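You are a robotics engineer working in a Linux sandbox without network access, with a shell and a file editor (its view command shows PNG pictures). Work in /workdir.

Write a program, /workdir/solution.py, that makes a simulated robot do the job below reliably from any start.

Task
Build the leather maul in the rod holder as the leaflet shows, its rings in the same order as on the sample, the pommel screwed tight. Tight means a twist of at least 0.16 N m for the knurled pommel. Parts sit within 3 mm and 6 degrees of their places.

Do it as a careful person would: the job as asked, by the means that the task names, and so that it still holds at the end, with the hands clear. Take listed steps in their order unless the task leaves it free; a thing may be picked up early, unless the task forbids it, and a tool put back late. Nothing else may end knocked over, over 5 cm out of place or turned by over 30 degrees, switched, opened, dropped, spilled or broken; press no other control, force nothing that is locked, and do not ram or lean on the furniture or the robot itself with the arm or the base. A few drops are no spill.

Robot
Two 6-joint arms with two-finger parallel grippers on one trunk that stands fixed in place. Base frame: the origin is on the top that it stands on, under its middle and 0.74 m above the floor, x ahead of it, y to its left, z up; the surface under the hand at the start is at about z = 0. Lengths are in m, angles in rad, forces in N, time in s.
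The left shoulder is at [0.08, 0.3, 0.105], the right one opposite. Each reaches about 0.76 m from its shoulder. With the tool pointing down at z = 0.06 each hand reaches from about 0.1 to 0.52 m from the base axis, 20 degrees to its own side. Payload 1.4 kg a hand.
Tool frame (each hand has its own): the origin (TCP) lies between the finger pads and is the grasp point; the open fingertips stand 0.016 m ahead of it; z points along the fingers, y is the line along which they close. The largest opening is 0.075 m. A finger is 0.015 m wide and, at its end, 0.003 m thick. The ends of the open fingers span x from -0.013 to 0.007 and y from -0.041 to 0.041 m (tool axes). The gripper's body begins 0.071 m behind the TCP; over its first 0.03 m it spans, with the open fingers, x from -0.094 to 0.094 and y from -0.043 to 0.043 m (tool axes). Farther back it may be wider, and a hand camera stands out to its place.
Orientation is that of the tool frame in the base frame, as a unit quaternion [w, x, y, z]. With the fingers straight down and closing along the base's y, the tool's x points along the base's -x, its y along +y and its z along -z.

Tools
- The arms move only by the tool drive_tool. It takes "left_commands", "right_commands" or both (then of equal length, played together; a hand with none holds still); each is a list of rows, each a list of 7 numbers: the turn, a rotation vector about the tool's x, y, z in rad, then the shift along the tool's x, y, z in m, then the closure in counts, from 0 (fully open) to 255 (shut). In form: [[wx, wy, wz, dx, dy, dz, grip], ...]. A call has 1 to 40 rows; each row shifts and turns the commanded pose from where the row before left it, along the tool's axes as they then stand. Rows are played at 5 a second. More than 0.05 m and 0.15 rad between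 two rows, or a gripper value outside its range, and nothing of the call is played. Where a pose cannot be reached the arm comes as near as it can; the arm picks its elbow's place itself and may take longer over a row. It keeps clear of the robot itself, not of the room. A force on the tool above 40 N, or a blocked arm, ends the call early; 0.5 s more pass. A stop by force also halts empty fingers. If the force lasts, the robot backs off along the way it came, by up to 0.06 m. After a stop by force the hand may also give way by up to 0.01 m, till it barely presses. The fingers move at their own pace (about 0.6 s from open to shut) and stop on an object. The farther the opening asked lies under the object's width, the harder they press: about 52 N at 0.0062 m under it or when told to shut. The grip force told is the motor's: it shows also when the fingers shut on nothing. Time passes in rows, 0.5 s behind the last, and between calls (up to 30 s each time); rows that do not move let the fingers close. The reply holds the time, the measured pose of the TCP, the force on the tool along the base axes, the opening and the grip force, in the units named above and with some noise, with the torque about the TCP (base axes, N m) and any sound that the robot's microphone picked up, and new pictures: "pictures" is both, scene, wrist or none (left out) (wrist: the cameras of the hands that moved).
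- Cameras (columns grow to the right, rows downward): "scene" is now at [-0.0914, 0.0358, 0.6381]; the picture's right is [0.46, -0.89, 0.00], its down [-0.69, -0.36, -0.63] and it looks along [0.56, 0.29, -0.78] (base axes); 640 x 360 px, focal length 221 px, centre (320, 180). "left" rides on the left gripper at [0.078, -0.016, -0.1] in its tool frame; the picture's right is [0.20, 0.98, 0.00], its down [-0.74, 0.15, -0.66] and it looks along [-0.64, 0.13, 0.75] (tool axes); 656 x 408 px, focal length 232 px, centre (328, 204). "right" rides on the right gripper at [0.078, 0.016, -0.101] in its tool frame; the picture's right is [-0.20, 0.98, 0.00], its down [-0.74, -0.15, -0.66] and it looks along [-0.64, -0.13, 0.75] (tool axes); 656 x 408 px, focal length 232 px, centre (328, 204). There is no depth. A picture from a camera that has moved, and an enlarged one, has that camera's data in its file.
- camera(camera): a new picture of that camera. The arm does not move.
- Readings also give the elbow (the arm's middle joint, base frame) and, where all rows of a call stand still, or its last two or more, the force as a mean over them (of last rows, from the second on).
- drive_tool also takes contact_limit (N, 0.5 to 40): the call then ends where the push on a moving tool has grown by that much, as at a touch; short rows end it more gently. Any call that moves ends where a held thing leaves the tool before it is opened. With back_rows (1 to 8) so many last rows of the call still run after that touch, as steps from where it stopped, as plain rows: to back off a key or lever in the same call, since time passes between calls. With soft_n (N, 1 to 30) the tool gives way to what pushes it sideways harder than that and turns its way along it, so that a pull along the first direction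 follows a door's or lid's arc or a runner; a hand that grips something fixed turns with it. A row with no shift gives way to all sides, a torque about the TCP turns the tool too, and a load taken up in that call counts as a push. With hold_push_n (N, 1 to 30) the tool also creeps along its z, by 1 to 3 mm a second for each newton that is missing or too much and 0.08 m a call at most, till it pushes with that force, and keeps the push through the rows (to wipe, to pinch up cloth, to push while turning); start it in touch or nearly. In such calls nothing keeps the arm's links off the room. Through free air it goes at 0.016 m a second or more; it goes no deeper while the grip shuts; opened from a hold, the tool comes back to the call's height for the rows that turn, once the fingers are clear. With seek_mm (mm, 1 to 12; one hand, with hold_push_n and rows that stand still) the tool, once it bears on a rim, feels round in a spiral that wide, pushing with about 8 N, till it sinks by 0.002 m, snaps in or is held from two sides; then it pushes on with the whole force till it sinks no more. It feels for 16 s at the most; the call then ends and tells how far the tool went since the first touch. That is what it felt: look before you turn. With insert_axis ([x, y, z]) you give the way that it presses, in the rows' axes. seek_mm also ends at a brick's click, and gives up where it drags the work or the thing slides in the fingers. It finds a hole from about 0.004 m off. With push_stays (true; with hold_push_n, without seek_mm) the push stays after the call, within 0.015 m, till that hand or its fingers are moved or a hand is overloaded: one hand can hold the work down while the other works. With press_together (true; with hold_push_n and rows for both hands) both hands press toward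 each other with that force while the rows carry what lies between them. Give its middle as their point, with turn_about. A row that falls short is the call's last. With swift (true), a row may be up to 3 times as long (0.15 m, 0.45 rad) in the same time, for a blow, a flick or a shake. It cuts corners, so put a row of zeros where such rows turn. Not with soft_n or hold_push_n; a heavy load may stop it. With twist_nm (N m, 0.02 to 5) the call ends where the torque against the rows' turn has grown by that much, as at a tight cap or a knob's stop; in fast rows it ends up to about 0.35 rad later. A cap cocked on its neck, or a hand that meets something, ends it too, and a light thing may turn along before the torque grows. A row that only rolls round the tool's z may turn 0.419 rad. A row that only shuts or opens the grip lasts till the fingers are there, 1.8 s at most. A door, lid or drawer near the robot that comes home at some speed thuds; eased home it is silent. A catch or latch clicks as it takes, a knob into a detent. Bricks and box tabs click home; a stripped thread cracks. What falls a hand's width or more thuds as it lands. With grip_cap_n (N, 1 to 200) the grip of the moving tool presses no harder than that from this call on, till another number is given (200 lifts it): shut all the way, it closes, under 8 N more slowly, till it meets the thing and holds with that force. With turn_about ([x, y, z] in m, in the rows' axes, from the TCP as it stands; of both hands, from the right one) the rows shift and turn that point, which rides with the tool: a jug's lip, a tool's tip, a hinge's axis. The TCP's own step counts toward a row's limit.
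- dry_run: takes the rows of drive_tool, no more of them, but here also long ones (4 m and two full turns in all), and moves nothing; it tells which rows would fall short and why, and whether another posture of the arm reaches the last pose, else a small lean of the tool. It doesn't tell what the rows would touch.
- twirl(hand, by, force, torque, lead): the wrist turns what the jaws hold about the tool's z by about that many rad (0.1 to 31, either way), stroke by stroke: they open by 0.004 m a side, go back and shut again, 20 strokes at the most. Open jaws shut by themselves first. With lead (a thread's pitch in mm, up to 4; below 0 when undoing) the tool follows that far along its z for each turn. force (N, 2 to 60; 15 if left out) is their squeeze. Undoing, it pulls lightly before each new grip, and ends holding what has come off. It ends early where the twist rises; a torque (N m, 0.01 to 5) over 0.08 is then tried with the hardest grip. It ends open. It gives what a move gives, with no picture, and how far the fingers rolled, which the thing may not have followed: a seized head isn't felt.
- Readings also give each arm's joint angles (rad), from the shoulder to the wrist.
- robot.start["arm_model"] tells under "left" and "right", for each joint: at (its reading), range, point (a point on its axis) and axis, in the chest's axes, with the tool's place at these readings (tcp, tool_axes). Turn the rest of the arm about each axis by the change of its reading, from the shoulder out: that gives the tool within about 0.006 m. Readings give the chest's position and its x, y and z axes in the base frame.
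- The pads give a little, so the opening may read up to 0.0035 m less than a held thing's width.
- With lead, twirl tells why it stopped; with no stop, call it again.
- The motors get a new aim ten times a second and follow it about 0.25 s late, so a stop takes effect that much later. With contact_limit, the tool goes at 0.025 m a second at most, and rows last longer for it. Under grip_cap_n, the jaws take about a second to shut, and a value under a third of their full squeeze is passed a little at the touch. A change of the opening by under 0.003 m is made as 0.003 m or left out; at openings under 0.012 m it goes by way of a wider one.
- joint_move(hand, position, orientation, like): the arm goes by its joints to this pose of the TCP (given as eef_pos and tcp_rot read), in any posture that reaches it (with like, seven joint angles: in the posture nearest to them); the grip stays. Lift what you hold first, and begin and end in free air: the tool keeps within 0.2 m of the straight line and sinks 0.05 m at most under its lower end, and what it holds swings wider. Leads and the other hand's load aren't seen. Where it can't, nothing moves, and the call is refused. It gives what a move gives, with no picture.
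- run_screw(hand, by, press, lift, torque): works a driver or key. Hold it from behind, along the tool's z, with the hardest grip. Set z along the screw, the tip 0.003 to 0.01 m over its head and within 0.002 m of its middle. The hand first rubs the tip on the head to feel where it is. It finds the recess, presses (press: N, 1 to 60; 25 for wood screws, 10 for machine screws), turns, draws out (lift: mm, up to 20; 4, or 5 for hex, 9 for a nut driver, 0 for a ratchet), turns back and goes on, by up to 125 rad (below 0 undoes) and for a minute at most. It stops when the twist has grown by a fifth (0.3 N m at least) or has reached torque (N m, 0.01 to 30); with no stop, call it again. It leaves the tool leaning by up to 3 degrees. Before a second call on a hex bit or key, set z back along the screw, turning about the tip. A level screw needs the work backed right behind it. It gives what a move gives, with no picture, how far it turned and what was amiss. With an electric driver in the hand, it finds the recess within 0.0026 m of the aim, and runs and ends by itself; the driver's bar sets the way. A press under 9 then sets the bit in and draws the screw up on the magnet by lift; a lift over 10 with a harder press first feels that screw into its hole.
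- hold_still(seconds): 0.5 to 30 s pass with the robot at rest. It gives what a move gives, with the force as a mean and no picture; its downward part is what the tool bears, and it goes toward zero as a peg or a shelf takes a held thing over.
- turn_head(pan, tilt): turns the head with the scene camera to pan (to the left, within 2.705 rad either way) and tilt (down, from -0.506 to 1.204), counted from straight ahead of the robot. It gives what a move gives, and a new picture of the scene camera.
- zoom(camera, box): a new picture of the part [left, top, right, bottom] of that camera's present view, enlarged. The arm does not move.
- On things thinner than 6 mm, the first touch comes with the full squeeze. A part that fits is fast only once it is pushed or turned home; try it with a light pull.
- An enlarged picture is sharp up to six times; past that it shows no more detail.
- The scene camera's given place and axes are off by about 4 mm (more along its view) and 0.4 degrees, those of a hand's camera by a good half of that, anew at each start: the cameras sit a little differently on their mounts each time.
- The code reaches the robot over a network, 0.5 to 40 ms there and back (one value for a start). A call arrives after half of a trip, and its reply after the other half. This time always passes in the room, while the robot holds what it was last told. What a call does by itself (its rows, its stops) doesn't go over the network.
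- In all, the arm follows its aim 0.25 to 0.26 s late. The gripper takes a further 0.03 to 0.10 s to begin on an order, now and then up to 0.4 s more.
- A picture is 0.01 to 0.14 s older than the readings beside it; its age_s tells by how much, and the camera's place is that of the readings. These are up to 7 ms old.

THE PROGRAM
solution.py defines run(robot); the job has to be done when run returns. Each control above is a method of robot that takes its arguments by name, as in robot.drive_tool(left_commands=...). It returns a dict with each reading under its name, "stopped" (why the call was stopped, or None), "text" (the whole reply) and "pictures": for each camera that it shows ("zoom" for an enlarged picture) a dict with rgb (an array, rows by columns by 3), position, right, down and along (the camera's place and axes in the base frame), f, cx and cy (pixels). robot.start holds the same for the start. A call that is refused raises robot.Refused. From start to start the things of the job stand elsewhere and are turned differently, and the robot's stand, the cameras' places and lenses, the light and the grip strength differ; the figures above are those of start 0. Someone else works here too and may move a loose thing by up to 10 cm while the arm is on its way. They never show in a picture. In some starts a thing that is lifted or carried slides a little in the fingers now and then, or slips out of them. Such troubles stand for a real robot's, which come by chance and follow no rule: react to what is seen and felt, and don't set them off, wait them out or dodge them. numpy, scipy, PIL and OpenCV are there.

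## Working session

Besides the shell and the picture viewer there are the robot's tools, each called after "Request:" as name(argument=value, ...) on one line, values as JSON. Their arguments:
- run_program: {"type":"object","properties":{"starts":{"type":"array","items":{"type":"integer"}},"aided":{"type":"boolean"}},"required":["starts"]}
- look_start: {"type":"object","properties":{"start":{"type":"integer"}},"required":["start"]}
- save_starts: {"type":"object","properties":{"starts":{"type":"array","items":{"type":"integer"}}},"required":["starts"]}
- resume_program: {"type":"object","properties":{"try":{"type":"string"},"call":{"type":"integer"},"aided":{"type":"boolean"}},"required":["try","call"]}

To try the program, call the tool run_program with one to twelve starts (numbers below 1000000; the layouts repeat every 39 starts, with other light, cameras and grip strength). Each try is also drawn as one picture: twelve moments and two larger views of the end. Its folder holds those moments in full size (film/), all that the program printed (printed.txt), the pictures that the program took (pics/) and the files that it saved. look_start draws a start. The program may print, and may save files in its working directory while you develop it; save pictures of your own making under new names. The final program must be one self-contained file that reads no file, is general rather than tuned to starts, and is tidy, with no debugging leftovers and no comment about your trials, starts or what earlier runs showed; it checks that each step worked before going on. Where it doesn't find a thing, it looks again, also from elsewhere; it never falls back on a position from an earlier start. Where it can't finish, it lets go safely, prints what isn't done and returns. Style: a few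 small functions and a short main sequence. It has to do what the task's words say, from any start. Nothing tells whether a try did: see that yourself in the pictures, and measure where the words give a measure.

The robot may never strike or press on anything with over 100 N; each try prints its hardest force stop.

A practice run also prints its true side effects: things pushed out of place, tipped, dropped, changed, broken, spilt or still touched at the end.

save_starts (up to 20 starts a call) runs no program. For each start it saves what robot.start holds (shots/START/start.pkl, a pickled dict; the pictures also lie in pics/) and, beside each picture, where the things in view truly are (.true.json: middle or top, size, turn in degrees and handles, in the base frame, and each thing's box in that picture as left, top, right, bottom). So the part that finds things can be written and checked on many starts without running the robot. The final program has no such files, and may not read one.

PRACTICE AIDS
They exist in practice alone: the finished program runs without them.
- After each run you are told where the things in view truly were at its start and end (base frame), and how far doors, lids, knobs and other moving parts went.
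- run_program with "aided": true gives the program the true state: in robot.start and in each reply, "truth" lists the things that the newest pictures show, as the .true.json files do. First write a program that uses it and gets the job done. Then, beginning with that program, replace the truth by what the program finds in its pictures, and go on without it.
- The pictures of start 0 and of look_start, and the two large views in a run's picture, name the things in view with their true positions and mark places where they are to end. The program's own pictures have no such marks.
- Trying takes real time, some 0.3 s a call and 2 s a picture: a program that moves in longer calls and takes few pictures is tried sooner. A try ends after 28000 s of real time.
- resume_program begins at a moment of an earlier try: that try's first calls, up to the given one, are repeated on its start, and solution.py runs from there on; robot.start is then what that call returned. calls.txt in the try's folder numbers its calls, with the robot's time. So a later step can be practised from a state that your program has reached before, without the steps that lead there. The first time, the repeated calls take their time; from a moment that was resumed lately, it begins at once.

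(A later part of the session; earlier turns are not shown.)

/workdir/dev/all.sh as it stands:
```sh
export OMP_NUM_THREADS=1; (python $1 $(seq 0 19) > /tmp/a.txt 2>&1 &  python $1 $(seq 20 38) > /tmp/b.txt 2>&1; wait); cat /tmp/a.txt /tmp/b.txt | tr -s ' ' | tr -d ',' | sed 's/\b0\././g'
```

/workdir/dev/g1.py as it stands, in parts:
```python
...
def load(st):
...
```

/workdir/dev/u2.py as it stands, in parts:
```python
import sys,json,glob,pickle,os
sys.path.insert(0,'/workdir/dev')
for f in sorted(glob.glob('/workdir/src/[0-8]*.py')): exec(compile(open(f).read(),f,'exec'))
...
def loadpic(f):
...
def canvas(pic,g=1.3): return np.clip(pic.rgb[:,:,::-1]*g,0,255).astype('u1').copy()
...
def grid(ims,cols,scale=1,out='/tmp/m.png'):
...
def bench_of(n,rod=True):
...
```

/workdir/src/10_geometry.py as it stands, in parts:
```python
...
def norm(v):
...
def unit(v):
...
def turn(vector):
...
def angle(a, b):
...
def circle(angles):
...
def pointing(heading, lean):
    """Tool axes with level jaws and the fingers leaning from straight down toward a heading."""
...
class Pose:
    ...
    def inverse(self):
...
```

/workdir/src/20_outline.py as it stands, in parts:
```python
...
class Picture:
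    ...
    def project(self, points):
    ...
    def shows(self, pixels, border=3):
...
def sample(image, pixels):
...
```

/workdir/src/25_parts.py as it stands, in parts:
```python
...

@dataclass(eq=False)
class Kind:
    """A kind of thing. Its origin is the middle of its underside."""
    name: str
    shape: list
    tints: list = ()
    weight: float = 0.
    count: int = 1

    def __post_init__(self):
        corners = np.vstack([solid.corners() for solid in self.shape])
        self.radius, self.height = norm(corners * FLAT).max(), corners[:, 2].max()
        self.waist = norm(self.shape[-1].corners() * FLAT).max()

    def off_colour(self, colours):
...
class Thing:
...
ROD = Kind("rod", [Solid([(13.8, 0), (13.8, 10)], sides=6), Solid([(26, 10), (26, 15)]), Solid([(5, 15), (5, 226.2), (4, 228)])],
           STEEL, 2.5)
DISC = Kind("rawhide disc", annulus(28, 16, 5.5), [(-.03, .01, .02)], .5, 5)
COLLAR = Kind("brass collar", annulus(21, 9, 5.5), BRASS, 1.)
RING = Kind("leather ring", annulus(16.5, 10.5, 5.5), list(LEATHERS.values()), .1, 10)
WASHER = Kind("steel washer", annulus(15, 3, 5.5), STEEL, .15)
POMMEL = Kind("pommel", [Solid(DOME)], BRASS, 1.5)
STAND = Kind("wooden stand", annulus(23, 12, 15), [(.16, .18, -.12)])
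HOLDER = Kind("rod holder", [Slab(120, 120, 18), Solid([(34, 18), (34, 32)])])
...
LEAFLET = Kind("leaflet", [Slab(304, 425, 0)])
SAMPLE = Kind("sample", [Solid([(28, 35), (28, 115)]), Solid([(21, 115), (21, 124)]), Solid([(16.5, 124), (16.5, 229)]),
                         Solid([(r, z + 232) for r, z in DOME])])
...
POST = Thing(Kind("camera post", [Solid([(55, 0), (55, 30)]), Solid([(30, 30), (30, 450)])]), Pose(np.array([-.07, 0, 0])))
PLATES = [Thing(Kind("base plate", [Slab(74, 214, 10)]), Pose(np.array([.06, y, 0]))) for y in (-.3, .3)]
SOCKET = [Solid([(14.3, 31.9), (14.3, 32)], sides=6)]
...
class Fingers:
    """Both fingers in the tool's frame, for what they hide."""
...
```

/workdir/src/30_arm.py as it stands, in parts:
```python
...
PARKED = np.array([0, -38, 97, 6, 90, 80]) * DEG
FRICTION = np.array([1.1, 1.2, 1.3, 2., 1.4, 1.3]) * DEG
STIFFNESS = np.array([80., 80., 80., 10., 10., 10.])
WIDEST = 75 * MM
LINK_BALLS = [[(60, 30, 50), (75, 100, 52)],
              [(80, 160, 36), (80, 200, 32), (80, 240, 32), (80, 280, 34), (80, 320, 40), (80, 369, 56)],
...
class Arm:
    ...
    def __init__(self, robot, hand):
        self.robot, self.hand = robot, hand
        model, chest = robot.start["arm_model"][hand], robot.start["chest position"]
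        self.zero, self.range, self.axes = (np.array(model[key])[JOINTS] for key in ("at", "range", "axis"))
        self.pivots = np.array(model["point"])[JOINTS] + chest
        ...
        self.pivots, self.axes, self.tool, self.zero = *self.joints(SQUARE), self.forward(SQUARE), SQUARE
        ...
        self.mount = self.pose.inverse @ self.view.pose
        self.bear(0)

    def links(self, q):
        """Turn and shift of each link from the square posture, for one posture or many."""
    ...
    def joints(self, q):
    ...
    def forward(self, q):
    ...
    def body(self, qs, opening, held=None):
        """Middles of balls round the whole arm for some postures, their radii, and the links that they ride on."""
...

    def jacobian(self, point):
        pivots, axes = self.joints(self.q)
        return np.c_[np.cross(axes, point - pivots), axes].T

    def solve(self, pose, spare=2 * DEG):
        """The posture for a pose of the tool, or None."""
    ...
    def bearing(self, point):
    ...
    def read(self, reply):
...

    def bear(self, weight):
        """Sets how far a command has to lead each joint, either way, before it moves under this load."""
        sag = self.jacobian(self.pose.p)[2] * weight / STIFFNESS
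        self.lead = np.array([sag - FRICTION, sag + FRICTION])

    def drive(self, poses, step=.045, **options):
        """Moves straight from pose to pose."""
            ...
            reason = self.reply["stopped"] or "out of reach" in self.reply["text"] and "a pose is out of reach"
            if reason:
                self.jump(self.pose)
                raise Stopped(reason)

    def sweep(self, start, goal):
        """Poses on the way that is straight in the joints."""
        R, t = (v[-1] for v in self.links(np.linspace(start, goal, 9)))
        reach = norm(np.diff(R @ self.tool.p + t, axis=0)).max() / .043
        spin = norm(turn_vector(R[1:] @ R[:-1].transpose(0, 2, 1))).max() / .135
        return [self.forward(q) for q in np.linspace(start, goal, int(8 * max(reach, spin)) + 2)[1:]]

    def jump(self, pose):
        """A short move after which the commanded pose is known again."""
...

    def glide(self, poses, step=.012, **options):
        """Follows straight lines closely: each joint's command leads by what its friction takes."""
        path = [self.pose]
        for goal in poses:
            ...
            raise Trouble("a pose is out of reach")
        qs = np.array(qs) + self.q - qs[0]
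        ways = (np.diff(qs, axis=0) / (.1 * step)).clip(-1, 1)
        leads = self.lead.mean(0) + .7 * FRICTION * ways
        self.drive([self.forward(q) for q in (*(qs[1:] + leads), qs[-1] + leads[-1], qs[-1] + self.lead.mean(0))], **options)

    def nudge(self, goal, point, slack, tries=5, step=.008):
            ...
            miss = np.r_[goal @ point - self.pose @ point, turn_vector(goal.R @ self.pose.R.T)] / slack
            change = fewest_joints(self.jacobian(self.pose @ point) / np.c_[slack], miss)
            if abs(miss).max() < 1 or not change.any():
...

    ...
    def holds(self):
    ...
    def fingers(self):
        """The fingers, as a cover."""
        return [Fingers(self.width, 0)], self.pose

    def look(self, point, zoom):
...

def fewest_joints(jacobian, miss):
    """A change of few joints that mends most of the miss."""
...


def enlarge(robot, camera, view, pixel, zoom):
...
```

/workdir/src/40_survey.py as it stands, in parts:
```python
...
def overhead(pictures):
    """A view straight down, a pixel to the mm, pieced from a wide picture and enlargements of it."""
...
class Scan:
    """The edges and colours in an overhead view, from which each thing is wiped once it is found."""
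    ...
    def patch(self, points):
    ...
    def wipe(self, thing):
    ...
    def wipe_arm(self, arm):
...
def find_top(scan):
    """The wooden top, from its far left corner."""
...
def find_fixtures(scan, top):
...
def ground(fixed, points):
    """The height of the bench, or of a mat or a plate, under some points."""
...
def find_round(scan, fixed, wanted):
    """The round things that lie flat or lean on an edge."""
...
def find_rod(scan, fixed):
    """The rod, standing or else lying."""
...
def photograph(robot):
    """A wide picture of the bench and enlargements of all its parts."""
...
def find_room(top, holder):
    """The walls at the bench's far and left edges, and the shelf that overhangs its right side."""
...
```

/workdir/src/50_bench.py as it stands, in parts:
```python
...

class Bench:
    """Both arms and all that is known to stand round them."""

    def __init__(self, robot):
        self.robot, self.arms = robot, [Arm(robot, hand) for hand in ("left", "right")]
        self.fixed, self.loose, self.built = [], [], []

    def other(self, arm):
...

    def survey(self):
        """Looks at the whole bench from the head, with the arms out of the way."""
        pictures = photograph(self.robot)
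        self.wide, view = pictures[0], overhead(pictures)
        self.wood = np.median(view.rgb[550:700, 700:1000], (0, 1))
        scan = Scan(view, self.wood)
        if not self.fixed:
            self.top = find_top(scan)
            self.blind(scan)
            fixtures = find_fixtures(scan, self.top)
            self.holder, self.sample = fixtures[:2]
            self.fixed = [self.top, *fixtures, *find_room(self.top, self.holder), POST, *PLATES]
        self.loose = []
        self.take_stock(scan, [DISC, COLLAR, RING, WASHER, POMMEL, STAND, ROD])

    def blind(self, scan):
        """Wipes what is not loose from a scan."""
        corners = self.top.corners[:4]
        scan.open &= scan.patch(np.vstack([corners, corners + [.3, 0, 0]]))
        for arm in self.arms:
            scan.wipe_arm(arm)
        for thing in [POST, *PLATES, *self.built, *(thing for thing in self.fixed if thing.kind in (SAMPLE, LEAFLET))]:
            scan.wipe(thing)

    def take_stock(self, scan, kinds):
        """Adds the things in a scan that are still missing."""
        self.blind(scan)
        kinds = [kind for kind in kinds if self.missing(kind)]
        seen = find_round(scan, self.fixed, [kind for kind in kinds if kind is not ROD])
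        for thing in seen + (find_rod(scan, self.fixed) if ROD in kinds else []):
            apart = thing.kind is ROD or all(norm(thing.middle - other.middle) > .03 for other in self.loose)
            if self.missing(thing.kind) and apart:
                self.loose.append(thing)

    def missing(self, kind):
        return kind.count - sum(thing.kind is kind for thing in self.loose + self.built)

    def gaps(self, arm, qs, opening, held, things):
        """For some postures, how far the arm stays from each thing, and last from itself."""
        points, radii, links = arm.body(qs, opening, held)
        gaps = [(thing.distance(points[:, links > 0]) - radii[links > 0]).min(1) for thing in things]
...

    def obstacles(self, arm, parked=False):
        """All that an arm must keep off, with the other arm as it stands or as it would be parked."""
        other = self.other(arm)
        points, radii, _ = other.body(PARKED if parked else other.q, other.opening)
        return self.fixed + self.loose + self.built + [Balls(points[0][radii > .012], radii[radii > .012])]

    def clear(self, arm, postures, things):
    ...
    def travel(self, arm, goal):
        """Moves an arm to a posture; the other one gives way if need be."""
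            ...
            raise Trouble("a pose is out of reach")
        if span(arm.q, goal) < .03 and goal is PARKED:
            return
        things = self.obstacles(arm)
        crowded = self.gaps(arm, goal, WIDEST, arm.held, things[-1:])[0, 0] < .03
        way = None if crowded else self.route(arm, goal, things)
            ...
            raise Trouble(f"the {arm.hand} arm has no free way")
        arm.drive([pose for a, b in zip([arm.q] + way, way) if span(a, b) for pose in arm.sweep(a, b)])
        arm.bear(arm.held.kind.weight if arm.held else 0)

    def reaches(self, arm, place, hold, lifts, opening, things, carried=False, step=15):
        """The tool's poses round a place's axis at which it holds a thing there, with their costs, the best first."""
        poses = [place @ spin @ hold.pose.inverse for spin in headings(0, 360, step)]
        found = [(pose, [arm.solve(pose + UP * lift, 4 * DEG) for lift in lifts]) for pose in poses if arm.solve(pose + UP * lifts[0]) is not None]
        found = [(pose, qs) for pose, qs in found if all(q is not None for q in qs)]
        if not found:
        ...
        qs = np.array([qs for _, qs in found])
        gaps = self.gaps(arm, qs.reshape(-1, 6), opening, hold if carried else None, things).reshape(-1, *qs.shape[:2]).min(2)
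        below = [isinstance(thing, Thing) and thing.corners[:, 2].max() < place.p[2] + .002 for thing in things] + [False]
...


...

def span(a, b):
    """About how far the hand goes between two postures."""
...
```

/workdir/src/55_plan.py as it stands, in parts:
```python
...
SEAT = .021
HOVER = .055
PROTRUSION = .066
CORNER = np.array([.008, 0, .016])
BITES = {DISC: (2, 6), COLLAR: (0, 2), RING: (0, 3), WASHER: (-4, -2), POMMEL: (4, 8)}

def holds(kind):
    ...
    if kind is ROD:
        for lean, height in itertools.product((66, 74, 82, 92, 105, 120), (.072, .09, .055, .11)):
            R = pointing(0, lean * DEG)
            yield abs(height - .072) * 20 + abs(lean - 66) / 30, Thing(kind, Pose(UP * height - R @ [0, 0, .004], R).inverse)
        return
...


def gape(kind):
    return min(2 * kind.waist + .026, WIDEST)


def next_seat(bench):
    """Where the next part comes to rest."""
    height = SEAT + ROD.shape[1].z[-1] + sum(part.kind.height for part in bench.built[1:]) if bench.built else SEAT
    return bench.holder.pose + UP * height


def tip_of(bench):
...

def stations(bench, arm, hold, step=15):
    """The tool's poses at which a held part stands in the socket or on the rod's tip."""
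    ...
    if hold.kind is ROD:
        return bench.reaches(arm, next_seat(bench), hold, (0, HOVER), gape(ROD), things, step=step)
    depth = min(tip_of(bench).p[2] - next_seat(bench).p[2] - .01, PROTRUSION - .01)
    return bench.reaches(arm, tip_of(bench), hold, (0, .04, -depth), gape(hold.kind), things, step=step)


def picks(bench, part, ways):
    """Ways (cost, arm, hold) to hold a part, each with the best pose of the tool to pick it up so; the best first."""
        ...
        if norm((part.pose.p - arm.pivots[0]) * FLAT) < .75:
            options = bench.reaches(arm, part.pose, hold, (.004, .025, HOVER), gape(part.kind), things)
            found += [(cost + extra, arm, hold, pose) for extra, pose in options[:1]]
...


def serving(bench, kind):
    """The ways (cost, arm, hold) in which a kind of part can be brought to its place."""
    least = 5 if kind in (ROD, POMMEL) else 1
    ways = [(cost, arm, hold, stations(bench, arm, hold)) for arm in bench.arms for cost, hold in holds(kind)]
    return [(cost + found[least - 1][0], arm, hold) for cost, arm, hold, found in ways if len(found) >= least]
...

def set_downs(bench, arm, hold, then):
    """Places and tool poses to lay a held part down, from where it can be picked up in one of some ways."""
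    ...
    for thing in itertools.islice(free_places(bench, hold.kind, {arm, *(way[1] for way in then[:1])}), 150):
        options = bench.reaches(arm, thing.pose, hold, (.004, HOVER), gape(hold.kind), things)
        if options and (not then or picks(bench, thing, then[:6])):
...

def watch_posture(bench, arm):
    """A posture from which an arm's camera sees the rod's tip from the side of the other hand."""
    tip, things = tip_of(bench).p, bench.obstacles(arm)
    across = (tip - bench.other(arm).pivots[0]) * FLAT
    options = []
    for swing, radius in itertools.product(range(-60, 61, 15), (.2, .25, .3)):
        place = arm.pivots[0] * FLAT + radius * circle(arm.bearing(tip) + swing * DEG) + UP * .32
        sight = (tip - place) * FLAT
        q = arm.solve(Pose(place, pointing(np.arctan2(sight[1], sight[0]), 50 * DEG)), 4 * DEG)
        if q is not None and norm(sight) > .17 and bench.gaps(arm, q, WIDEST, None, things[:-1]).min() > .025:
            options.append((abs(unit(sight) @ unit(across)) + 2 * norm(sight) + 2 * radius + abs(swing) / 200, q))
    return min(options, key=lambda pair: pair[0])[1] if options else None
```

View /tmp/m.png

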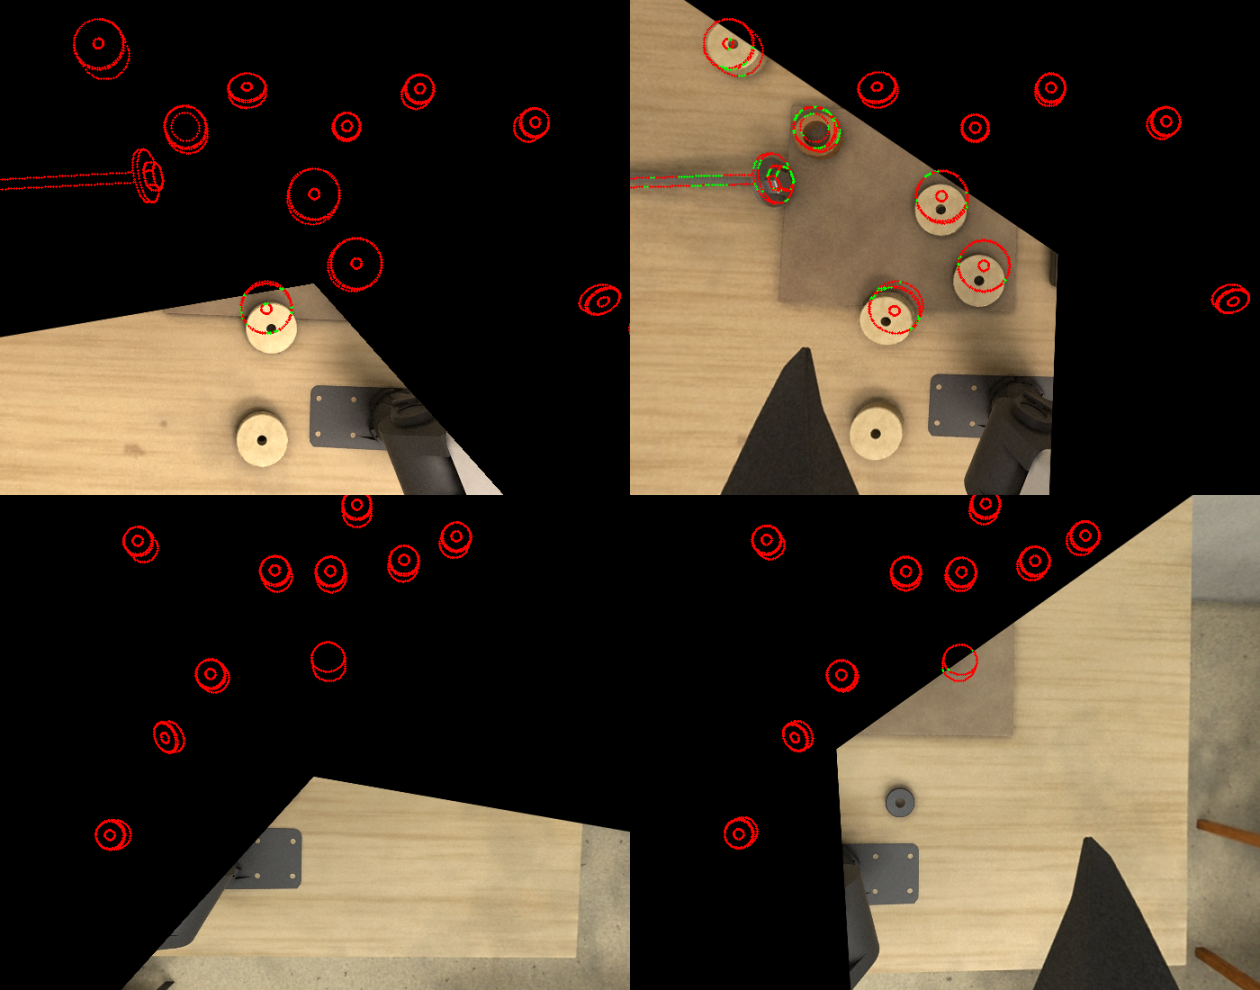

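```bash
cd /workdir && python - <<'E'
def edit(p,*pairs):
    s=open(p).read()
    for a,b in pairs:
        assert s.count(a)==1,(p,a,s.count(a))
        s=s.replace(a,b)
    open(p,'w').write(s)
edit('src/30_arm.py',
('''    def jacobian(self, point):
        pivots, axes = self.joints(self.q)
''','''    def jacobian(self, q, point):
        pivots, axes = self.joints(q)
'''),
('''        self.bear(0)

    def links''','''        self.bear(self.q)

    def links'''),
('''    def bear(self, weight):
        """Sets how far a command has to lead each joint, either way, before it moves under this load."""
        sag = self.jacobian(self.pose.p)[2] * weight / STIFFNESS
''','''    def bear(self, q):
        """Sets how far a command has to lead each joint, either way, before it moves with its load in this posture."""
        sag = self.jacobian(q, self.forward(q).p)[2] * (self.held.kind.weight if self.held else 0) / STIFFNESS
'''),
('''            if reason:
                self.jump(self.pose)
''','''            if reason and "blocked" in reason and first + 40 >= len(rows) and norm(self.told.p - self.pose.p) < .035:
                self.jump(self.told)
            elif reason:
                self.jump(self.pose)
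'''),
('''        """Poses on the way that is straight in the joints."""''','''        """Postures, a row apart, on the way that is straight in the joints."""'''),
('''.max() / .043
''','''.max() / .04
'''),
('''.max() / .135
        return [self.forward(q) for q in np.linspace(start, goal, int(8 * max(reach, spin)) + 2)[1:]]
''','''.max() / .13
        return list(np.linspace(start, goal, int(8 * max(reach, spin)) + 2)[1:])
'''),
('''    def glide(self, poses, step=.012, **options):
        """Follows straight lines closely: each joint's command leads by what its friction takes."""
''','''    def follow(self, qs, step=.045, **options):
        """Goes through postures closely: each joint's command leads by what its load and its friction take."""
        ways = (np.diff([self.q, *qs], axis=0) / (.1 * step)).clip(-1, 1)
        leads = self.lead.mean(0) + .7 * FRICTION * ways
        commands = np.array([*(qs + leads), qs[-1] + leads[-1], qs[-1] + self.lead.mean(0)])
        self.drive([self.forward(q) for q in commands.clip(*(self.range + [.01, -.01]).T)], **options)

    def glide(self, poses, step=.012, **options):
        """Follows straight lines from pose to pose."""
'''),
('''        qs = np.array(qs) + self.q - qs[0]
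        ways = (np.diff(qs, axis=0) / (.1 * step)).clip(-1, 1)
        leads = self.lead.mean(0) + .7 * FRICTION * ways
        self.drive([self.forward(q) for q in (*(qs[1:] + leads), qs[-1] + leads[-1], qs[-1] + self.lead.mean(0))], **options)
''','''        self.follow(np.array(qs[1:]) + self.q - qs[0], step, **options)
'''),
('self.jacobian(self.pose @ point)','self.jacobian(self.q, self.pose @ point)'),
('''        return [Fingers(self.width, 0)], self.pose
''','''        return [Fingers(self.width, (self.held.pose @ (UP * self.held.kind.waist))[1] if self.held else 0)], self.pose

    def balls(self, q):
        points, radii, _ = self.body(q, self.opening)
        return Balls(points[0][radii > .012], radii[radii > .012])
'''),
('''def fewest_joints(''','''@dataclass(eq=False)
class Balls:
    """An arm's bulk."""
    middles: np.ndarray
    radii: np.ndarray

    def distance(self, points):
        return (distance.cdist(points.reshape(-1, 3), self.middles) - self.radii).min(1).reshape(points.shape[:-1])

    def hides(self, points, eye):
        return self.distance(np.linspace(points, eye + .06 * unit(points - eye), 40)).min(0) < -.005


def fewest_joints('''))
s=open('src/50_bench.py').read()
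a,b=s.index('    def survey(self):'),s.index('    def gaps(')
s=s[:a]+'''    def survey(self):
        """Looks at the whole bench from the head, with the arms out of the way."""
        for arm in self.arms:
            self.travel(arm, PARKED)
        pictures = photograph(self.robot)
        self.wide, view = pictures[0], overhead(pictures)
        self.wood = np.median(view.rgb[550:700, 700:1000], (0, 1))
        scan = Scan(view, self.wood)
        if not self.built:
            self.top, self.fixed = find_top(scan), []
            self.blind(scan)
            fixtures = find_fixtures(scan, self.top)
            self.holder, self.sample = fixtures[:2]
            self.fixed = [self.top, *fixtures, *find_room(self.top, self.holder), POST, *PLATES]
        self.loose = []
        for thing in self.spot(scan, [kind for kind in (*PARTS, STAND) if self.missing(kind)]):
            self.loose += [thing] * bool(self.missing(thing.kind))

    def look_around(self, kind):
        """Looks for a kind of part with the hands' cameras, and pauses after each view."""
        for (swing, roll), arm in itertools.product(((45, -90), (0, -90), (-45, 90), (0, 90), (-60, -90), (90, 90)), self.arms):
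            side = np.sign(arm.pivots[0, 1]) * DEG
            R = pointing(swing * side, 35 * DEG) @ turn(UP * roll * side)
            q = arm.solve(Pose(arm.pivots[0] * FLAT + .2 * circle(swing * side) + UP * .28, R))
            if self.gaps(arm, q, WIDEST, None, self.obstacles(arm, parked=True)).min() > .02:
                self.travel(arm, q)
                wide = Picture(self.robot.camera(camera=arm.hand)["pictures"][arm.hand])
                view = overhead([wide] + [enlarge(self.robot, arm.hand, wide, wide.size * k, 1.9) for k in np.ndindex(2, 2)])
                spots = np.mgrid[0:.5:.01, -.7:.7:.01, 0:1].reshape(3, -1).T
                colours = sample(view.rgb.astype("f4"), view.project(spots[(self.top.distance(spots) < MM) & (ground(self.fixed, spots) == 0)]))
                scan = Scan(view, np.median(colours[colours.min(1) > 0], 0))
                for thing in self.spot(scan, [kind]):
                    apart = all(other.distance(thing.middle) > .025 for other in self.loose if other.kind is kind)
                    self.loose += [thing] * (apart and thing.quality > .5)
                yield

    def blind(self, scan):
        """Wipes what is not loose from a scan."""
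        corners = self.top.corners[:4]
        scan.open &= scan.patch(np.vstack([corners, corners + [.3, 0, 0]]))
        for arm in self.arms:
            scan.wipe_arm(arm)
        for thing in [POST, *PLATES, *self.built, *(thing for thing in self.fixed if thing.kind in (SAMPLE, LEAFLET))]:
            scan.wipe(thing)

    def spot(self, scan, kinds):
        """The things of some kinds in a scan, the most certain first; less certain where a hand has found nothing."""
        self.blind(scan)
        seen = find_round(scan, self.fixed, [kind for kind in kinds if kind is not ROD])
        seen += find_rod(scan, self.fixed) if ROD in kinds else []
        for thing in seen:
            thing.quality -= .2 * sum(norm(thing.middle - place) < .015 for place in self.empty)
        return sorted((thing for thing in seen if thing.quality > .3), key=lambda thing: -thing.quality)

    def missing(self, kind):
        return kind.count - sum(thing.kind is kind for thing in self.loose + self.built)

'''+s[b:]
a,b=s.index('@dataclass(eq=False)\nclass Balls'),s.index('def span(')
s=s[:a]+s[b:]
open('src/50_bench.py','w').write(s)
edit('src/50_bench.py',
('''        self.fixed, self.loose, self.built = [], [], []
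''','''        self.fixed, self.loose, self.built, self.empty = [], [], [], []
'''),
('''        points, radii, _ = other.body(PARKED if parked else other.q, other.opening)
        return self.fixed + self.loose + self.built + [Balls(points[0][radii > .012], radii[radii > .012])]
''','''        return self.fixed + self.loose + self.built + [other.balls(PARKED if parked else other.q)]
'''),
('''        if span(arm.q, goal) < .03 and goal is PARKED:
            return
''','''        if span(arm.q, goal) < .025:
            return
'''),
('things[-1:])[0, 0] < .03','things[-1:])[0, 0] < .05 and span(self.other(arm).q, PARKED) > .025'),
('''        arm.drive([pose for a, b in zip([arm.q] + way, way) if span(a, b) for pose in arm.sweep(a, b)])
        arm.bear(arm.held.kind.weight if arm.held else 0)
''','''        arm.bear(goal)
        arm.follow([q for a, b in zip([arm.q] + way, way) if span(a, b) for q in arm.sweep(a, b)])
'''),
('''    def reaches(self, arm, place, hold, lifts, opening, things, carried=False, step=15):
''','''    def reaches(self, arm, place, hold, lifts, things, step=15):
'''),
('''        found = [(pose, [arm.solve(pose + UP * lift, 4 * DEG) for lift in lifts]) for pose in poses if arm.solve(pose + UP * lifts[0]) is not None]
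''','''        ways = [(pose, [pose + UP * lift for lift in lifts] + [pose + standoff(hold.kind, pose)]) for pose in poses]
        found = [(pose, [arm.solve(stop, 4 * DEG) for stop in way]) for pose, way in ways if arm.solve(way[0]) is not None]
'''),
('''opening, hold if carried else None, things)''','''gape(hold.kind), None, things)'''),
('''def span(''','''def gape(kind):
    return min(2 * kind.waist + .026, WIDEST)


def standoff(kind, pose):
    """The way back from a pose at which the fingers are round a part."""
    return -pose.axis * .07 if kind is ROD else UP * HOVER


def span('''),
('''class Bench:''','''HOVER = .055


class Bench:'''))
edit('src/25_parts.py',('''STAND = Kind(''','''PARTS = [ROD, DISC, COLLAR, RING, WASHER, POMMEL]
STAND = Kind('''))
s=open('src/55_plan.py').read()
s=s[:s.index('def watch_posture')]+'''def watch_posture(bench, arm):
    """A posture from which an arm's camera sees the rod's tip across the other hand's line of sight."""
    tip, things, worker = tip_of(bench).p, bench.obstacles(arm), bench.other(arm)
    line, spots = unit(worker.pose.axis * FLAT), tip + .02 * circle(np.arange(4) * np.pi / 2)
    options = []
    for swing, radius, yaw in itertools.product(range(-90, 91, 15), (.2, .27, .34), (0, -25, 25, -50, 50)):
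        heading = arm.bearing(tip) + swing * DEG
        pose = Pose(arm.pivots[0] * FLAT + radius * circle(heading) + UP * .32, pointing(heading + yaw * DEG, 50 * DEG))
        eye, q = pose @ arm.mount, arm.solve(pose, 4 * DEG)
        right, down, along = eye.inverse @ tip
        if q is not None and norm(pose.p - tip) > .15 and abs(right) < .9 * along and .1 * along < down < .6 * along:
            cost = abs(unit((tip - eye.p) * FLAT) @ line) + 2 * norm(tip - eye.p) + radius + .2 * span(arm.q, q) + abs(yaw) / 300
            options.append((cost, q, eye.p))
    for _, q, eye in sorted(options, key=lambda option: option[0]):
        if bench.gaps(arm, q, WIDEST, None, things).min() > .025 and things[-1].distance(arm.forward(q).p) > .09:
            if not things[-1].hides(spots, eye).any() and bench.gaps(arm, q, WIDEST, None, things[-1:])[0, 0] > .06:
                return q
'''
open('src/55_plan.py','w').write(s)
edit('src/55_plan.py',
('HOVER = .055\n',''),
('''def gape(kind):
    return min(2 * kind.waist + .026, WIDEST)


''',''),
('WASHER: (-4, -2)','WASHER: (-3, 0)'),
('(0, HOVER), gape(ROD), things, step=step)','(0, HOVER), things, step)'),
('''    depth = min(tip_of(bench).p[2] - next_seat(bench).p[2] - .01, PROTRUSION - .01)
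    return bench.reaches(arm, tip_of(bench), hold, (0, .04, -depth), gape(hold.kind), things, step=step)
''','''    return bench.reaches(arm, tip_of(bench), hold, (0, -plunge(bench)), things, step)
'''),
('''def stations(''','''def plunge(bench):
    """How far down the rod a hand can bring the next part."""
    return min(tip_of(bench).p[2] - next_seat(bench).p[2], PROTRUSION) - .009


def stations('''),
('(.004, .025, HOVER), gape(part.kind), things)','(.004, .025, HOVER), things)'),
('(.004, HOVER), gape(hold.kind), things)','(.01, HOVER), things)'),
('''    least = 5 if kind in (ROD, POMMEL) else 1
''','''    least = {ROD: 5, POMMEL: 2}.get(kind, 1)
'''),
('''def set_downs(''','''def set_downs('''))
E
cat > dev/f1.py <<'E'
from u2 import *
import time
for n in map(int,sys.argv[1:]):
    t0=time.time();b=bench_of(n);o=['H%s'%b.holder.pose.p[:2]];W=set()
    for kind in PARTS:
        ways=sorted(serving(b,kind),key=lambda w:w[0]);s=kind.name[-3:]+':'
        if not ways: o.append(s+'NOSERVE');continue
        for part in [p for p in b.loose if p.kind is kind]:
            P=picks(b,part,ways)
            if P:
                c,a,h,p=P[0];s+=a.hand[0]
                if kind is not ROD:
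                    a.pose=stations(b,a,h)[0][1]+UP*.04;a.q=a.solve(a.pose);w=b.other(a);q=watch_posture(b,w)
                    if q is None: s+='!'
                    else: e=(w.forward(q)@w.mount).p;d=tip_of(b).p-e;W.add('%s%d/%d'%(w.hand[0],round(angle(d*FLAT,a.pose.axis*FLAT)/DEG,-1),round(norm(d)*100,-1)))
                    a.q=PARKED.copy()
            else:
                P=picks(b,part,[(c,a,h) for a in b.arms for c,h in holds(kind)]);b.loose.remove(part)
                ok=any(next(set_downs(b,a,h,ways),None) for c,a,h,p in P[:4]);b.loose.append(part)
                s+=P[0][1].hand[0].upper() if ok else '(%s %s %d)'%('noplace' if P else 'nopick',part.pose.p,angle(part.pose.axis,UP)/DEG)
            b.loose.remove(part)
            if kind is not POMMEL: b.built.append(Thing(kind,next_seat(b)))
        if not b.built: b.built.append(Thing(ROD,next_seat(b)))
        o.append(s)
    print(n,*o,*sorted(W),'%.0fs'%(time.time()-t0),flush=True)
E
cd dev && time sh all.sh f1.py
```

```text
0 H[.26 .22] rod:L isc:l!l!l!l!l! lar:l! ing:l!l!l!l!l!l!l!l!l!l! her:l! mel:l! 6s
1 H[ .31 -.14] rod:r isc:r!r!r!r!L lar:L ing:r!r!r!r!r!r!r!r!r!r! her:r! mel:r! 5s
2 H[.31 .15] rod:l isc:l!l!l!l!l! lar:l! ing:l!l!l!l!l!l!l!l!l!l! her:l! mel:R 4s
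3 H[.31 .11] rod:L isc:l!l!l!l!l! lar:l! ing:l!l!l!Rl!l!l!l!l!l! her:l! mel:R 6s
4 H[.32 .16] rod:l isc:l!l!l!l! lar: ing:l!Rl!l!l!l!l!l!l!l! her:l! mel:l! 4s
5 H[.26 .21] rod:L isc:l!l!l!l!l! lar:l! ing:l!l!l!l!l!l!l!l!l!l! her:l! mel:l! 19s
6 H[.31 .15] rod:l isc:l!l!l!l! lar:l! ing:l!l!l!l!l!l!l!l!l!l! her:l! mel:l! 4s
7 H[.31 .1 ] rod:L isc:l!l!l!l!l! lar:l! ing:l!l!Rl!l!l!Rl!l!l! her:l! mel:l! 6s
8 H[.31 .06] rod:l isc:r!l!l!l!l! lar:l! ing:r!l!l!l!r!l!l!l!l!l! her:l! mel:r! 4s
9 H[.31 .16] rod:l isc:l!l!l!l!l! lar:l! ing:l!l!l!l!Rl!l!l!l!l! her:l! mel:l! 4s
10 H[.31 .16] rod:l isc:l!l!l!l!l! lar:l! ing:l!l!l!l!l!l!l!l!l!l! her:l! mel:R 4s
11 H[.31 .11] rod:l isc:l!l!l!l!l! lar:l! ing:l!l!l!l!l!l!l!l!Rl! her:l! mel:l! 4s
12 H[.31 .16] rod:l isc:l!l!l!l!L lar:l! ing:l!l!l!l!l!l!l!Rl!l! her:l! mel:R 5s
13 H[.31 .15] rod:l isc:l!l!l!l! lar:l! ing:l!l!l!l!l!l!l!l!l!R her:l! mel:l! 4s
14 H[ .31 -.04] rod:l isc:r!r!r!r!l! lar:r! ing:l!r!r!l!r!l!r!r!r!l! her:r! mel:r! 4s
15 H[.31 .17] rod:l isc:l!l!l!l!l! lar:l! ing:l!l!l!l!l!l!l!l!l!l! her:l! mel:R 4s
16 H[.26 .21] rod:L isc:l!l!l!l!l! lar:l! ing:l!l!l!l!l!l!l!l!l!l! her:l! mel:l! 6s
17 H[.31 .16] rod:l isc:l!l!l!l!l! lar:l! ing:l!l!l!l!Rl!l!l!l!l! her:l! mel:l! 4s
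18 H[.32 .15] rod:L isc:l!l!l!l!l! lar:l! ing:l!Rl!l!l!l!l!l!l!l! her:l! mel:l! 7s
19 H[.31 .11] rod:(nopick [.18 .47 . ] 0) isc:l!l!l!l!l! lar:l! ing:l!l!Rl!Rl!Rl!l!l! her:l! mel:l! 5s
20 H[.26 .21] rod:L isc:l!l!l!l!l! lar:l! ing:l!l!l!l!l!l!l!l!l!l! her:l! mel:l! 6s
21 H[.31 .16] rod:r isc:l!l!l!l!L lar:l! ing:l!l!l!l!Rl!l!l!l!l! her:l! mel:l! 4s
22 H[ .31 -.04] rod:r isc:r!r!r!l!l! lar:l! ing:l!r!r!r!r!r!l!r!r!l! her:r! mel: 4s
23 H[.31 .21] rod:l isc:l!l!l!l!l! lar:l! ing:l!l!l!l!l!l!Rl!l!l! her:l! mel:l! 4s
24 H[.31 .16] rod:l isc:l!l!l!l!l! lar:l! ing:l!Rl!l!l!l!l!l!l!l! her:l! mel:R 4s
25 H[.31 .06] rod:l isc:r!l!l!l!l! lar:l! ing:l!l!l!l!l!l!l!l!r! her:l! mel:r! 4s
26 H[.3 .16] rod:L isc:l!l!l!l!l! lar:l! ing:l!l!l!l!l!l!l!l!l!l! her:l! mel:l! 7s
27 H[.3 .16] rod:l isc:l!l!l!l!L lar:l! ing:l!Rl!l!l!l!l!l!l!l! her:l! mel:l! 4s
28 H[.31 .06] rod:l isc:r!Ll!l!l! lar:l! ing:l!Rr!l!l!l!l!l!l!l! her:l! mel:r! 5s
29 H[ .31 -.14] rod:r isc:r!r!r!r!L lar:r! ing:r!r!r!r!r!r!r!r!r!r! her:r! mel:(nopick [ .14 -.29 . ] 0) 4s
30 H[ .32 -.14] rod:l isc:r!r!r!r!r! lar:r! ing:r!r!r!r!r!r!r!r!r!r! her:r! mel:r! 4s
31 H[.31 .21] rod: isc:l!l!l!l!l! lar: ing:l!l!l!l!l!l!l!l!l!l! her:l! mel:l! 3s
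32 H[.32 .21] rod:l isc:l!l!l!l!l! lar:l! ing:l!l!l!l!l!l!l!l!l!l! her:l! mel:l! 3s
33 H[.3 .16] rod:l isc:l!l!l!l!l! lar:l! ing:l!l!l!l!Rl!l!l!l!l! her:l! mel:l! 4s
34 H[.31 .21] rod:l isc:l!l!l!l!l! lar:l! ing:l!l!l!l!l!l!l!l!l!l! her:l! mel:l! 4s
35 H[.31 .21] rod:L isc:l!l!l!l!l! lar:l! ing:l!l!l!l!l!l!Rl!l!l! her:l! mel:l! 5s
36 H[.26 .2 ] rod:L isc:l!l!l!l! lar:l! ing:l!l!l!l!l!l!l!l!l!l! her:l! mel:l! 6s
37 H[.31 .16] rod:l isc:l!l!l!l!l! lar:l! ing:l!Rl!l!l!l!l!l!l!l! her:l! mel:R 4s
38 H[.3 .11] rod:l isc:l!l!l!l!l! lar:l! ing:l!l!l!Rl!RRl!l!l! her:l! mel:l! 5s
real	1m51.333s
user	3m13.422s
sys	0m0.387s
```

```bash
cd /workdir && sed -i 's/and .1 \* along < down < .6 \* along:/and .1 * along < -down < .6 * along:/; ' src/55_plan.py && cd dev && cat > g2.py <<'E'
from g1 import *
ims=[]
for st,hand,k in((192,'left',0),(192,'left',1),(170,None,0),(178,'right',1)):
    if hand is None:
        f=sorted(glob.glob('/workdir/runs/030_start170/pics/*zoom.png'))[3];pic=loadpic(f);b=bench_of(14);a=b.arms[1];q=PARKED
    else:
        b,log=load(st);_,h,roll,q,P=[l for l in log if l[0]==hand][k];a=b.arms[hand=='right']
        pics=[Picture(p) for p in P[1:]];pic=min(pics,key=lambda p:norm(p.project(a.pivots[0]*FLAT+UP*.06)-p.size/2))
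    im=canvas(pic,2.0);pts,r,l=a.body(q,WIDEST)
    for c,rr in zip(pts[0][:4],r):
        d=unit(c-pic.pose.p);u=unit(np.cross(d,UP));v=np.cross(d,u)
        for t in np.arange(0,6.3,.05): cv2.circle(im,tuple(pic.project(c+rr*(np.cos(t)*u+np.sin(t)*v)).astype(int).tolist()),1,(0,255,0),-1)
    ims.append(im)
os.system('rm -f /tmp/m.png');grid(ims,2,1)
E
python g2.py
```

```text
(no output)
```

View /tmp/m.png

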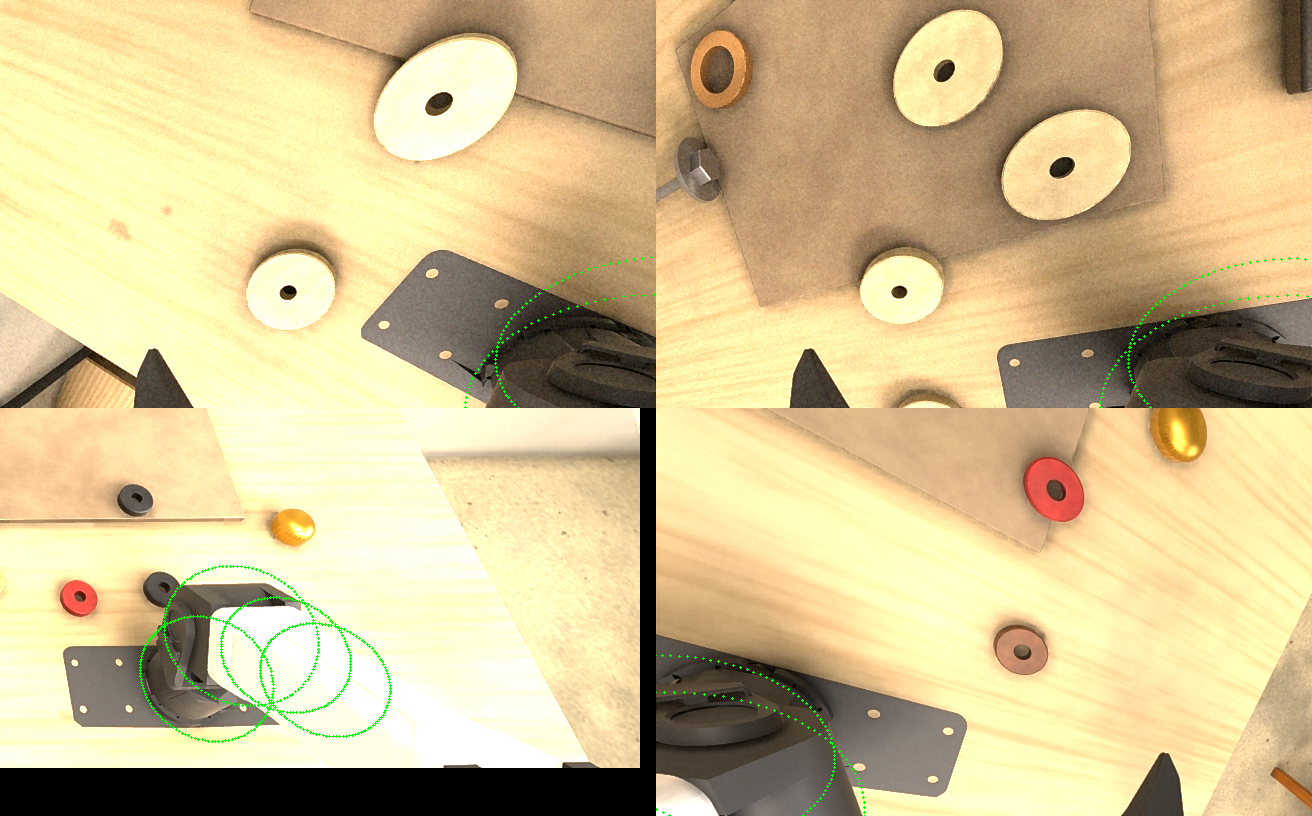

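```bash
cd /workdir && sed -i 's/LINK_BALLS = \[\[(60, 30, 50), (75, 100, 52)\],/LINK_BALLS = [[(60, 20, 40), (60, 55, 40), (78, 100, 48)],/' src/30_arm.py && sed -i 's/Slab(74, 214, 10)/Slab(74, 214, 5)/' src/25_parts.py && cd dev && cat > f5.py <<'E'
from u2 import *
b=bench_of(29);b.loose=[]
for kind in(RING,POMMEL,DISC):
    print(kind.name)
    for x in(.2,.17,.15,.14,.13,.12,.05,.02):
        s=''
        for y in np.arange(-.16,-.46,-.025):
            t=Thing(kind,Pose(np.array([x,y,0])))
            if PLATES[0].distance(t.pose.p)<kind.radius: s+='   . ';continue
            P=picks(b,t,[(c,a,h) for a in b.arms for c,h in holds(kind)])
            s+=' %s%+03d'%(P[0][1].hand[0],round(np.arctan2(*(P[0][2].pose.inverse.axis*[1,1,-1])[[0,2]])/DEG)) if P else '   X '
        print('%.2f'%x,s)
b=bench_of(19);rod=[t for t in b.loose if t.kind is ROD][0];a=b.arms[0]
for lean,h in itertools.product((35,45,53,60,66,74),(.072,.11,.13,.15,.17,.19)):
    R=pointing(0,lean*DEG);hold=Thing(ROD,Pose(UP*h-R@[0,0,.004],R).inverse)
    P=picks(b,rod,[(0,a,hold)]);print((lean,h,round(P[0][0],2)) if P else '',end='')
E
python f5.py
```

```text
leather ring
0.20  l+35 l+35 l+35 l+35 r+35 r-15 r-15 r-15 r-15 r+35 r+35 r+35 r+35
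0.17  l+35 l+35 l+35 l+35 l+40 r+00 r+00 r+15 r+15 r+29 r+35 r+35 r+35
0.15  l+35 l+35 l+35 l+40 l+45 r-15 r-15 r+00 r+00 r+15 r+35 r+35 r+35
0.14  l+35 l+35 l+35 l+35 l+40 r-30 r-30 r-15 r+00 r+15 r+29 r+35 r+35
0.13  l+35 l+35 l+35 l+35 l+45   X    X    X  r+00 r-15 r+15 r+35 r+35
0.12  l+35 l+35 l+35 l+35 l+45   X    X    X  r-30 r+00 r+15 r+35 r+35
0.05  l+35   .    .    .    .    .    .    .    .    .    .  r+35 r+35
0.02  l+35   .    .    .    .    .    .    .    .    .    .  r+29 r+35
pommel
0.20  l+35 l+35 l+35 l+35 r+35 l+40 l+45 r+35 r+35 r+35 r+35 r+35 r+35
0.17  l+35 l+35 l+35 l+35 l+40 r+00 r+00 r+15 r+15 r+29 r+35 r+35 r+35
0.15  l+35 l+35 l+35 l+40 l+45 r-15 r-15 r+00 r+00 r+15 r+29 r+35 r+35
0.14  l+35 l+35 l+35 l+35 l+40 r-30 r-30 r-15 r+00 r+15 r+29 r+35 r+35
0.13  l+35 l+35 l+35 l+40 l+45   X    X    X  r+00 r+15 r+15 r+35 r+35
0.12  l+35 l+35 l+35 l+35 l+45   X    X    X  r-30 r+00 r+15 r+35 r+35
0.05  l+35   .    .    .    .    .    .    .    .    .    .  r+35 r+35
0.02  l+35   .    .    .    .    .    .    .    .    .    .  r+29 r+35
rawhide disc
0.20  l+35 l+35 l+35 l+35 r+35 r-15 r-15 r-15 r-15 r+35 r+35 r+35 r+35
0.17  l+35 l+35 l+35 l+35 l+40 r+00 r+00 r+15 r+15 r+29 r+35 r+35 r+35
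0.15  l+35 l+35 l+35 l+40 l+45 r-15 r-15 r+00 r+00 r+15 r+29 r+35 r+35
0.14  l+35 l+35 l+35 l+35 l+40 r-30 r-30 r-15 r+00 r+15 r+15 r+35 r+35
0.13  l+35 l+35 l+35 l+35 l+45   X    X    X  r+00 r+00 r+15 r+35 r+35
0.12  l+35   .    .    .    .    .    .    .    .    .    .  r+35 r+35
0.05  l+35   .    .    .    .    .    .    .    .    .    .    .  r+35
0.02  l+35   .    .    .    .    .    .    .    .    .    .  r+29 r+35
(35, 0.072, np.float64(0.64))(35, 0.11, np.float64(0.6))(35, 0.13, np.float64(0.53))(35, 0.15, np.float64(0.59))(35, 0.17, np.float64(0.67))(35, 0.19, np.float64(0.77))(45, 0.072, np.float64(0.94))(45, 0.11, np.float64(0.77))(45, 0.13, np.float64(0.74))(45, 0.15, np.float64(0.73))(45, 0.17, np.float64(0.68))(45, 0.19, np.float64(0.72))(53, 0.072, np.float64(1.38))(53, 0.11, np.float64(1.62))(53, 0.13, np.float64(1.13))(53, 0.15, np.float64(1.07))(53, 0.17, np.float64(1.14))(60, 0.11, np.float64(3.32))
```

```bash
cd /workdir && python - <<'E'
import pickle
print([ (round(pickle.load(open(f'shots/{n}/start.pkl','rb'))['pictures']['left']['f']),round(pickle.load(open(f'shots/{n}/start.pkl','rb'))['pictures']['right']['f'])) for n in range(0,39,2)])
exec(open('dev/ed.py').read()) if 0 else None
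E
cat > dev/ed.py <<'E'
def edit(p,*pairs):
    p='/workdir/'+p;s=open(p).read()
    for a,b in pairs:
        assert s.count(a)==1,(p,a,s.count(a))
        s=s.replace(a,b)
    open(p,'w').write(s)
def cut(p,a,b,new):
    p='/workdir/'+p;s=open(p).read();assert s.count(a)==1,(a,s.count(a));i=s.index(a);j=s.index(b,i+1) if b else len(s)
    open(p,'w').write(s[:i]+new+s[j:])
E
python - <<'E'
import sys;sys.path.insert(0,'/workdir/dev')
from ed import *
edit('src/55_plan.py',
('''        for lean, height in itertools.product((66, 74, 82, 92, 105, 120), (.072, .09, .055, .11)):
''','''        for lean, height in [*itertools.product((62, 68, 76, 86, 100, 116), (.066, .056, .078, .1)), (53, .14), (45, .155)]:
'''),
('abs(height - .072) * 20 + abs(lean - 66) / 30','abs(height - .066) * 20 + abs(lean - 62) / 30'),
('''        return bench.reaches(arm, next_seat(bench), hold, (0, HOVER), things, step)
''','''        arm.view.pose = arm.mount
        in_sight = arm.view.shows(arm.view.project(hold.pose @ (-UP * .008)))
        return bench.reaches(arm, next_seat(bench), hold, (0, HOVER), things, step) if in_sight else []
'''))
E
cd dev; sh all.sh f1.py
```

```text
[(232, 232), (232, 232), (232, 232), (232, 232), (232, 232), (232, 232), (232, 232), (232, 232), (232, 232), (232, 232), (232, 232), (232, 232), (232, 232), (232, 232), (232, 232), (232, 232), (232, 232), (232, 232), (232, 232), (232, 232)]
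0 H[.26 .22] rod:L isc:lllll lar:l ing:llllllllll her:l mel:l r90/40 6s
1 H[ .31 -.14] rod:r isc:rrrrL lar:L ing:rrrrrrrrrr her:r mel:r l90/30 5s
2 H[.31 .15] rod:l isc:lllll lar:l ing:llllllllll her:l mel:R r90/30 4s
3 H[.31 .11] rod:L isc:lllll lar:l ing:lllRllllll her:l mel:R r90/30 6s
4 H[.32 .16] rod:l isc:llll lar: ing:lRllllllll her:l mel:l r90/30 4s
5 H[.26 .21] rod:(noplace [.26 .54 .01] 0) isc:lllll lar:l ing:llllllllll her:l mel:l r100/30 22s
6 H[.31 .15] rod:l isc:llll lar:l ing:llllllllll her:l mel:l r90/30 4s
7 H[.31 .1 ] rod:L isc:lllll lar:l ing:llRlllRlll her:l mel:l r90/30 8s
8 H[.31 .06] rod:l isc:rllll lar:l ing:rlllrlllll her:l mel:r l90/30 r90/30 4s
9 H[.31 .16] rod:l isc:lllll lar:l ing:llllRlllll her:l mel:l r90/30 4s
10 H[.31 .16] rod:l isc:lllll lar:l ing:llllllllll her:l mel:R r90/30 4s
11 H[.31 .11] rod:l isc:lllll lar:l ing:llllllllRl her:l mel:l r90/30 4s
12 H[.31 .16] rod:l isc:llllL lar:l ing:lllllllRll her:l mel:R r90/30 5s
13 H[.31 .15] rod:l isc:llll lar:l ing:lllllllllR her:l mel:l r90/30 4s
14 H[ .31 -.04] rod:l isc:rrrrl lar:r ing:lrrlrlrrrl her:r mel:r l100/30 r90/30 5s
15 H[.31 .17] rod:l isc:lllll lar:l ing:llllllllll her:l mel:R r90/30 4s
16 H[.26 .21] rod:L isc:lllll lar:l ing:llllllllll her:l mel:l r100/30 7s
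17 H[.31 .16] rod:l isc:lllll lar:l ing:llllRlllll her:l mel:l r90/30 4s
18 H[.32 .15] rod:L isc:lllll lar:l ing:lRllllllll her:l mel:l r90/30 4s
19 H[.31 .11] rod:l isc:lllll lar:l ing:llRlRlRlll her:l mel:l r90/30 5s
20 H[.26 .21] rod:L isc:lllll lar:l ing:llllllllll her:l mel:l r90/40 6s
21 H[.31 .16] rod:r isc:llllL lar:l ing:llllRlllll her:l mel:l r90/30 5s
22 H[ .31 -.04] rod:r isc:rrrll lar:l ing:lrrrrrlrrl her:r mel: l100/30 r90/30 4s
23 H[.31 .21] rod:l isc:lllll lar:l ing:llllllRlll her:l mel:l r80/40 4s
24 H[.31 .16] rod:l isc:lllll lar:l ing:lRllllllll her:l mel:R r90/30 4s
25 H[.31 .06] rod:l isc:rllll lar:l ing:llllllllr her:l mel:r l90/30 r90/30 4s
26 H[.3 .16] rod:L isc:lllll lar:l ing:llllllllll her:l mel:l r90/30 6s
27 H[.3 .16] rod:l isc:llllL lar:l ing:lRllllllll her:l mel:l r90/30 5s
28 H[.31 .06] rod:l isc:rLlll lar:l ing:lRrlllllll her:l mel:r l90/30 r90/30 5s
29 H[ .31 -.14] rod:r isc:rrrrL lar:r ing:rrrrrrrrrr her:r mel:(nopick [ .14 -.29 . ] 0) l90/30 5s
30 H[ .32 -.14] rod:l isc:rrrrr lar:r ing:rrrrrrrrrr her:r mel:r l90/30 4s
31 H[.31 .21] rod: isc:lllll lar: ing:llllllllll her:l mel:l r90/40 3s
32 H[.32 .21] rod:l isc:lllll lar:l ing:llllllllll her:l mel:l r80/40 4s
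33 H[.3 .16] rod:l isc:lllll lar:l ing:llllRlllll her:l mel:l r90/30 4s
34 H[.31 .21] rod:l isc:lllll lar:l ing:llllllllll her:l mel:l r90/40 4s
35 H[.31 .21] rod:L isc:lllll lar:l ing:llllllRlll her:l mel:l r90/40 5s
36 H[.26 .2 ] rod:L isc:llll lar:l ing:llllllllll her:l mel:l r100/30 5s
37 H[.31 .16] rod:l isc:lllll lar:l ing:lRllllllll her:l mel:R r90/30 5s
38 H[.3 .11] rod:l isc:lllll lar:l ing:lllRlRRlll her:l mel:l r90/30 5s
```

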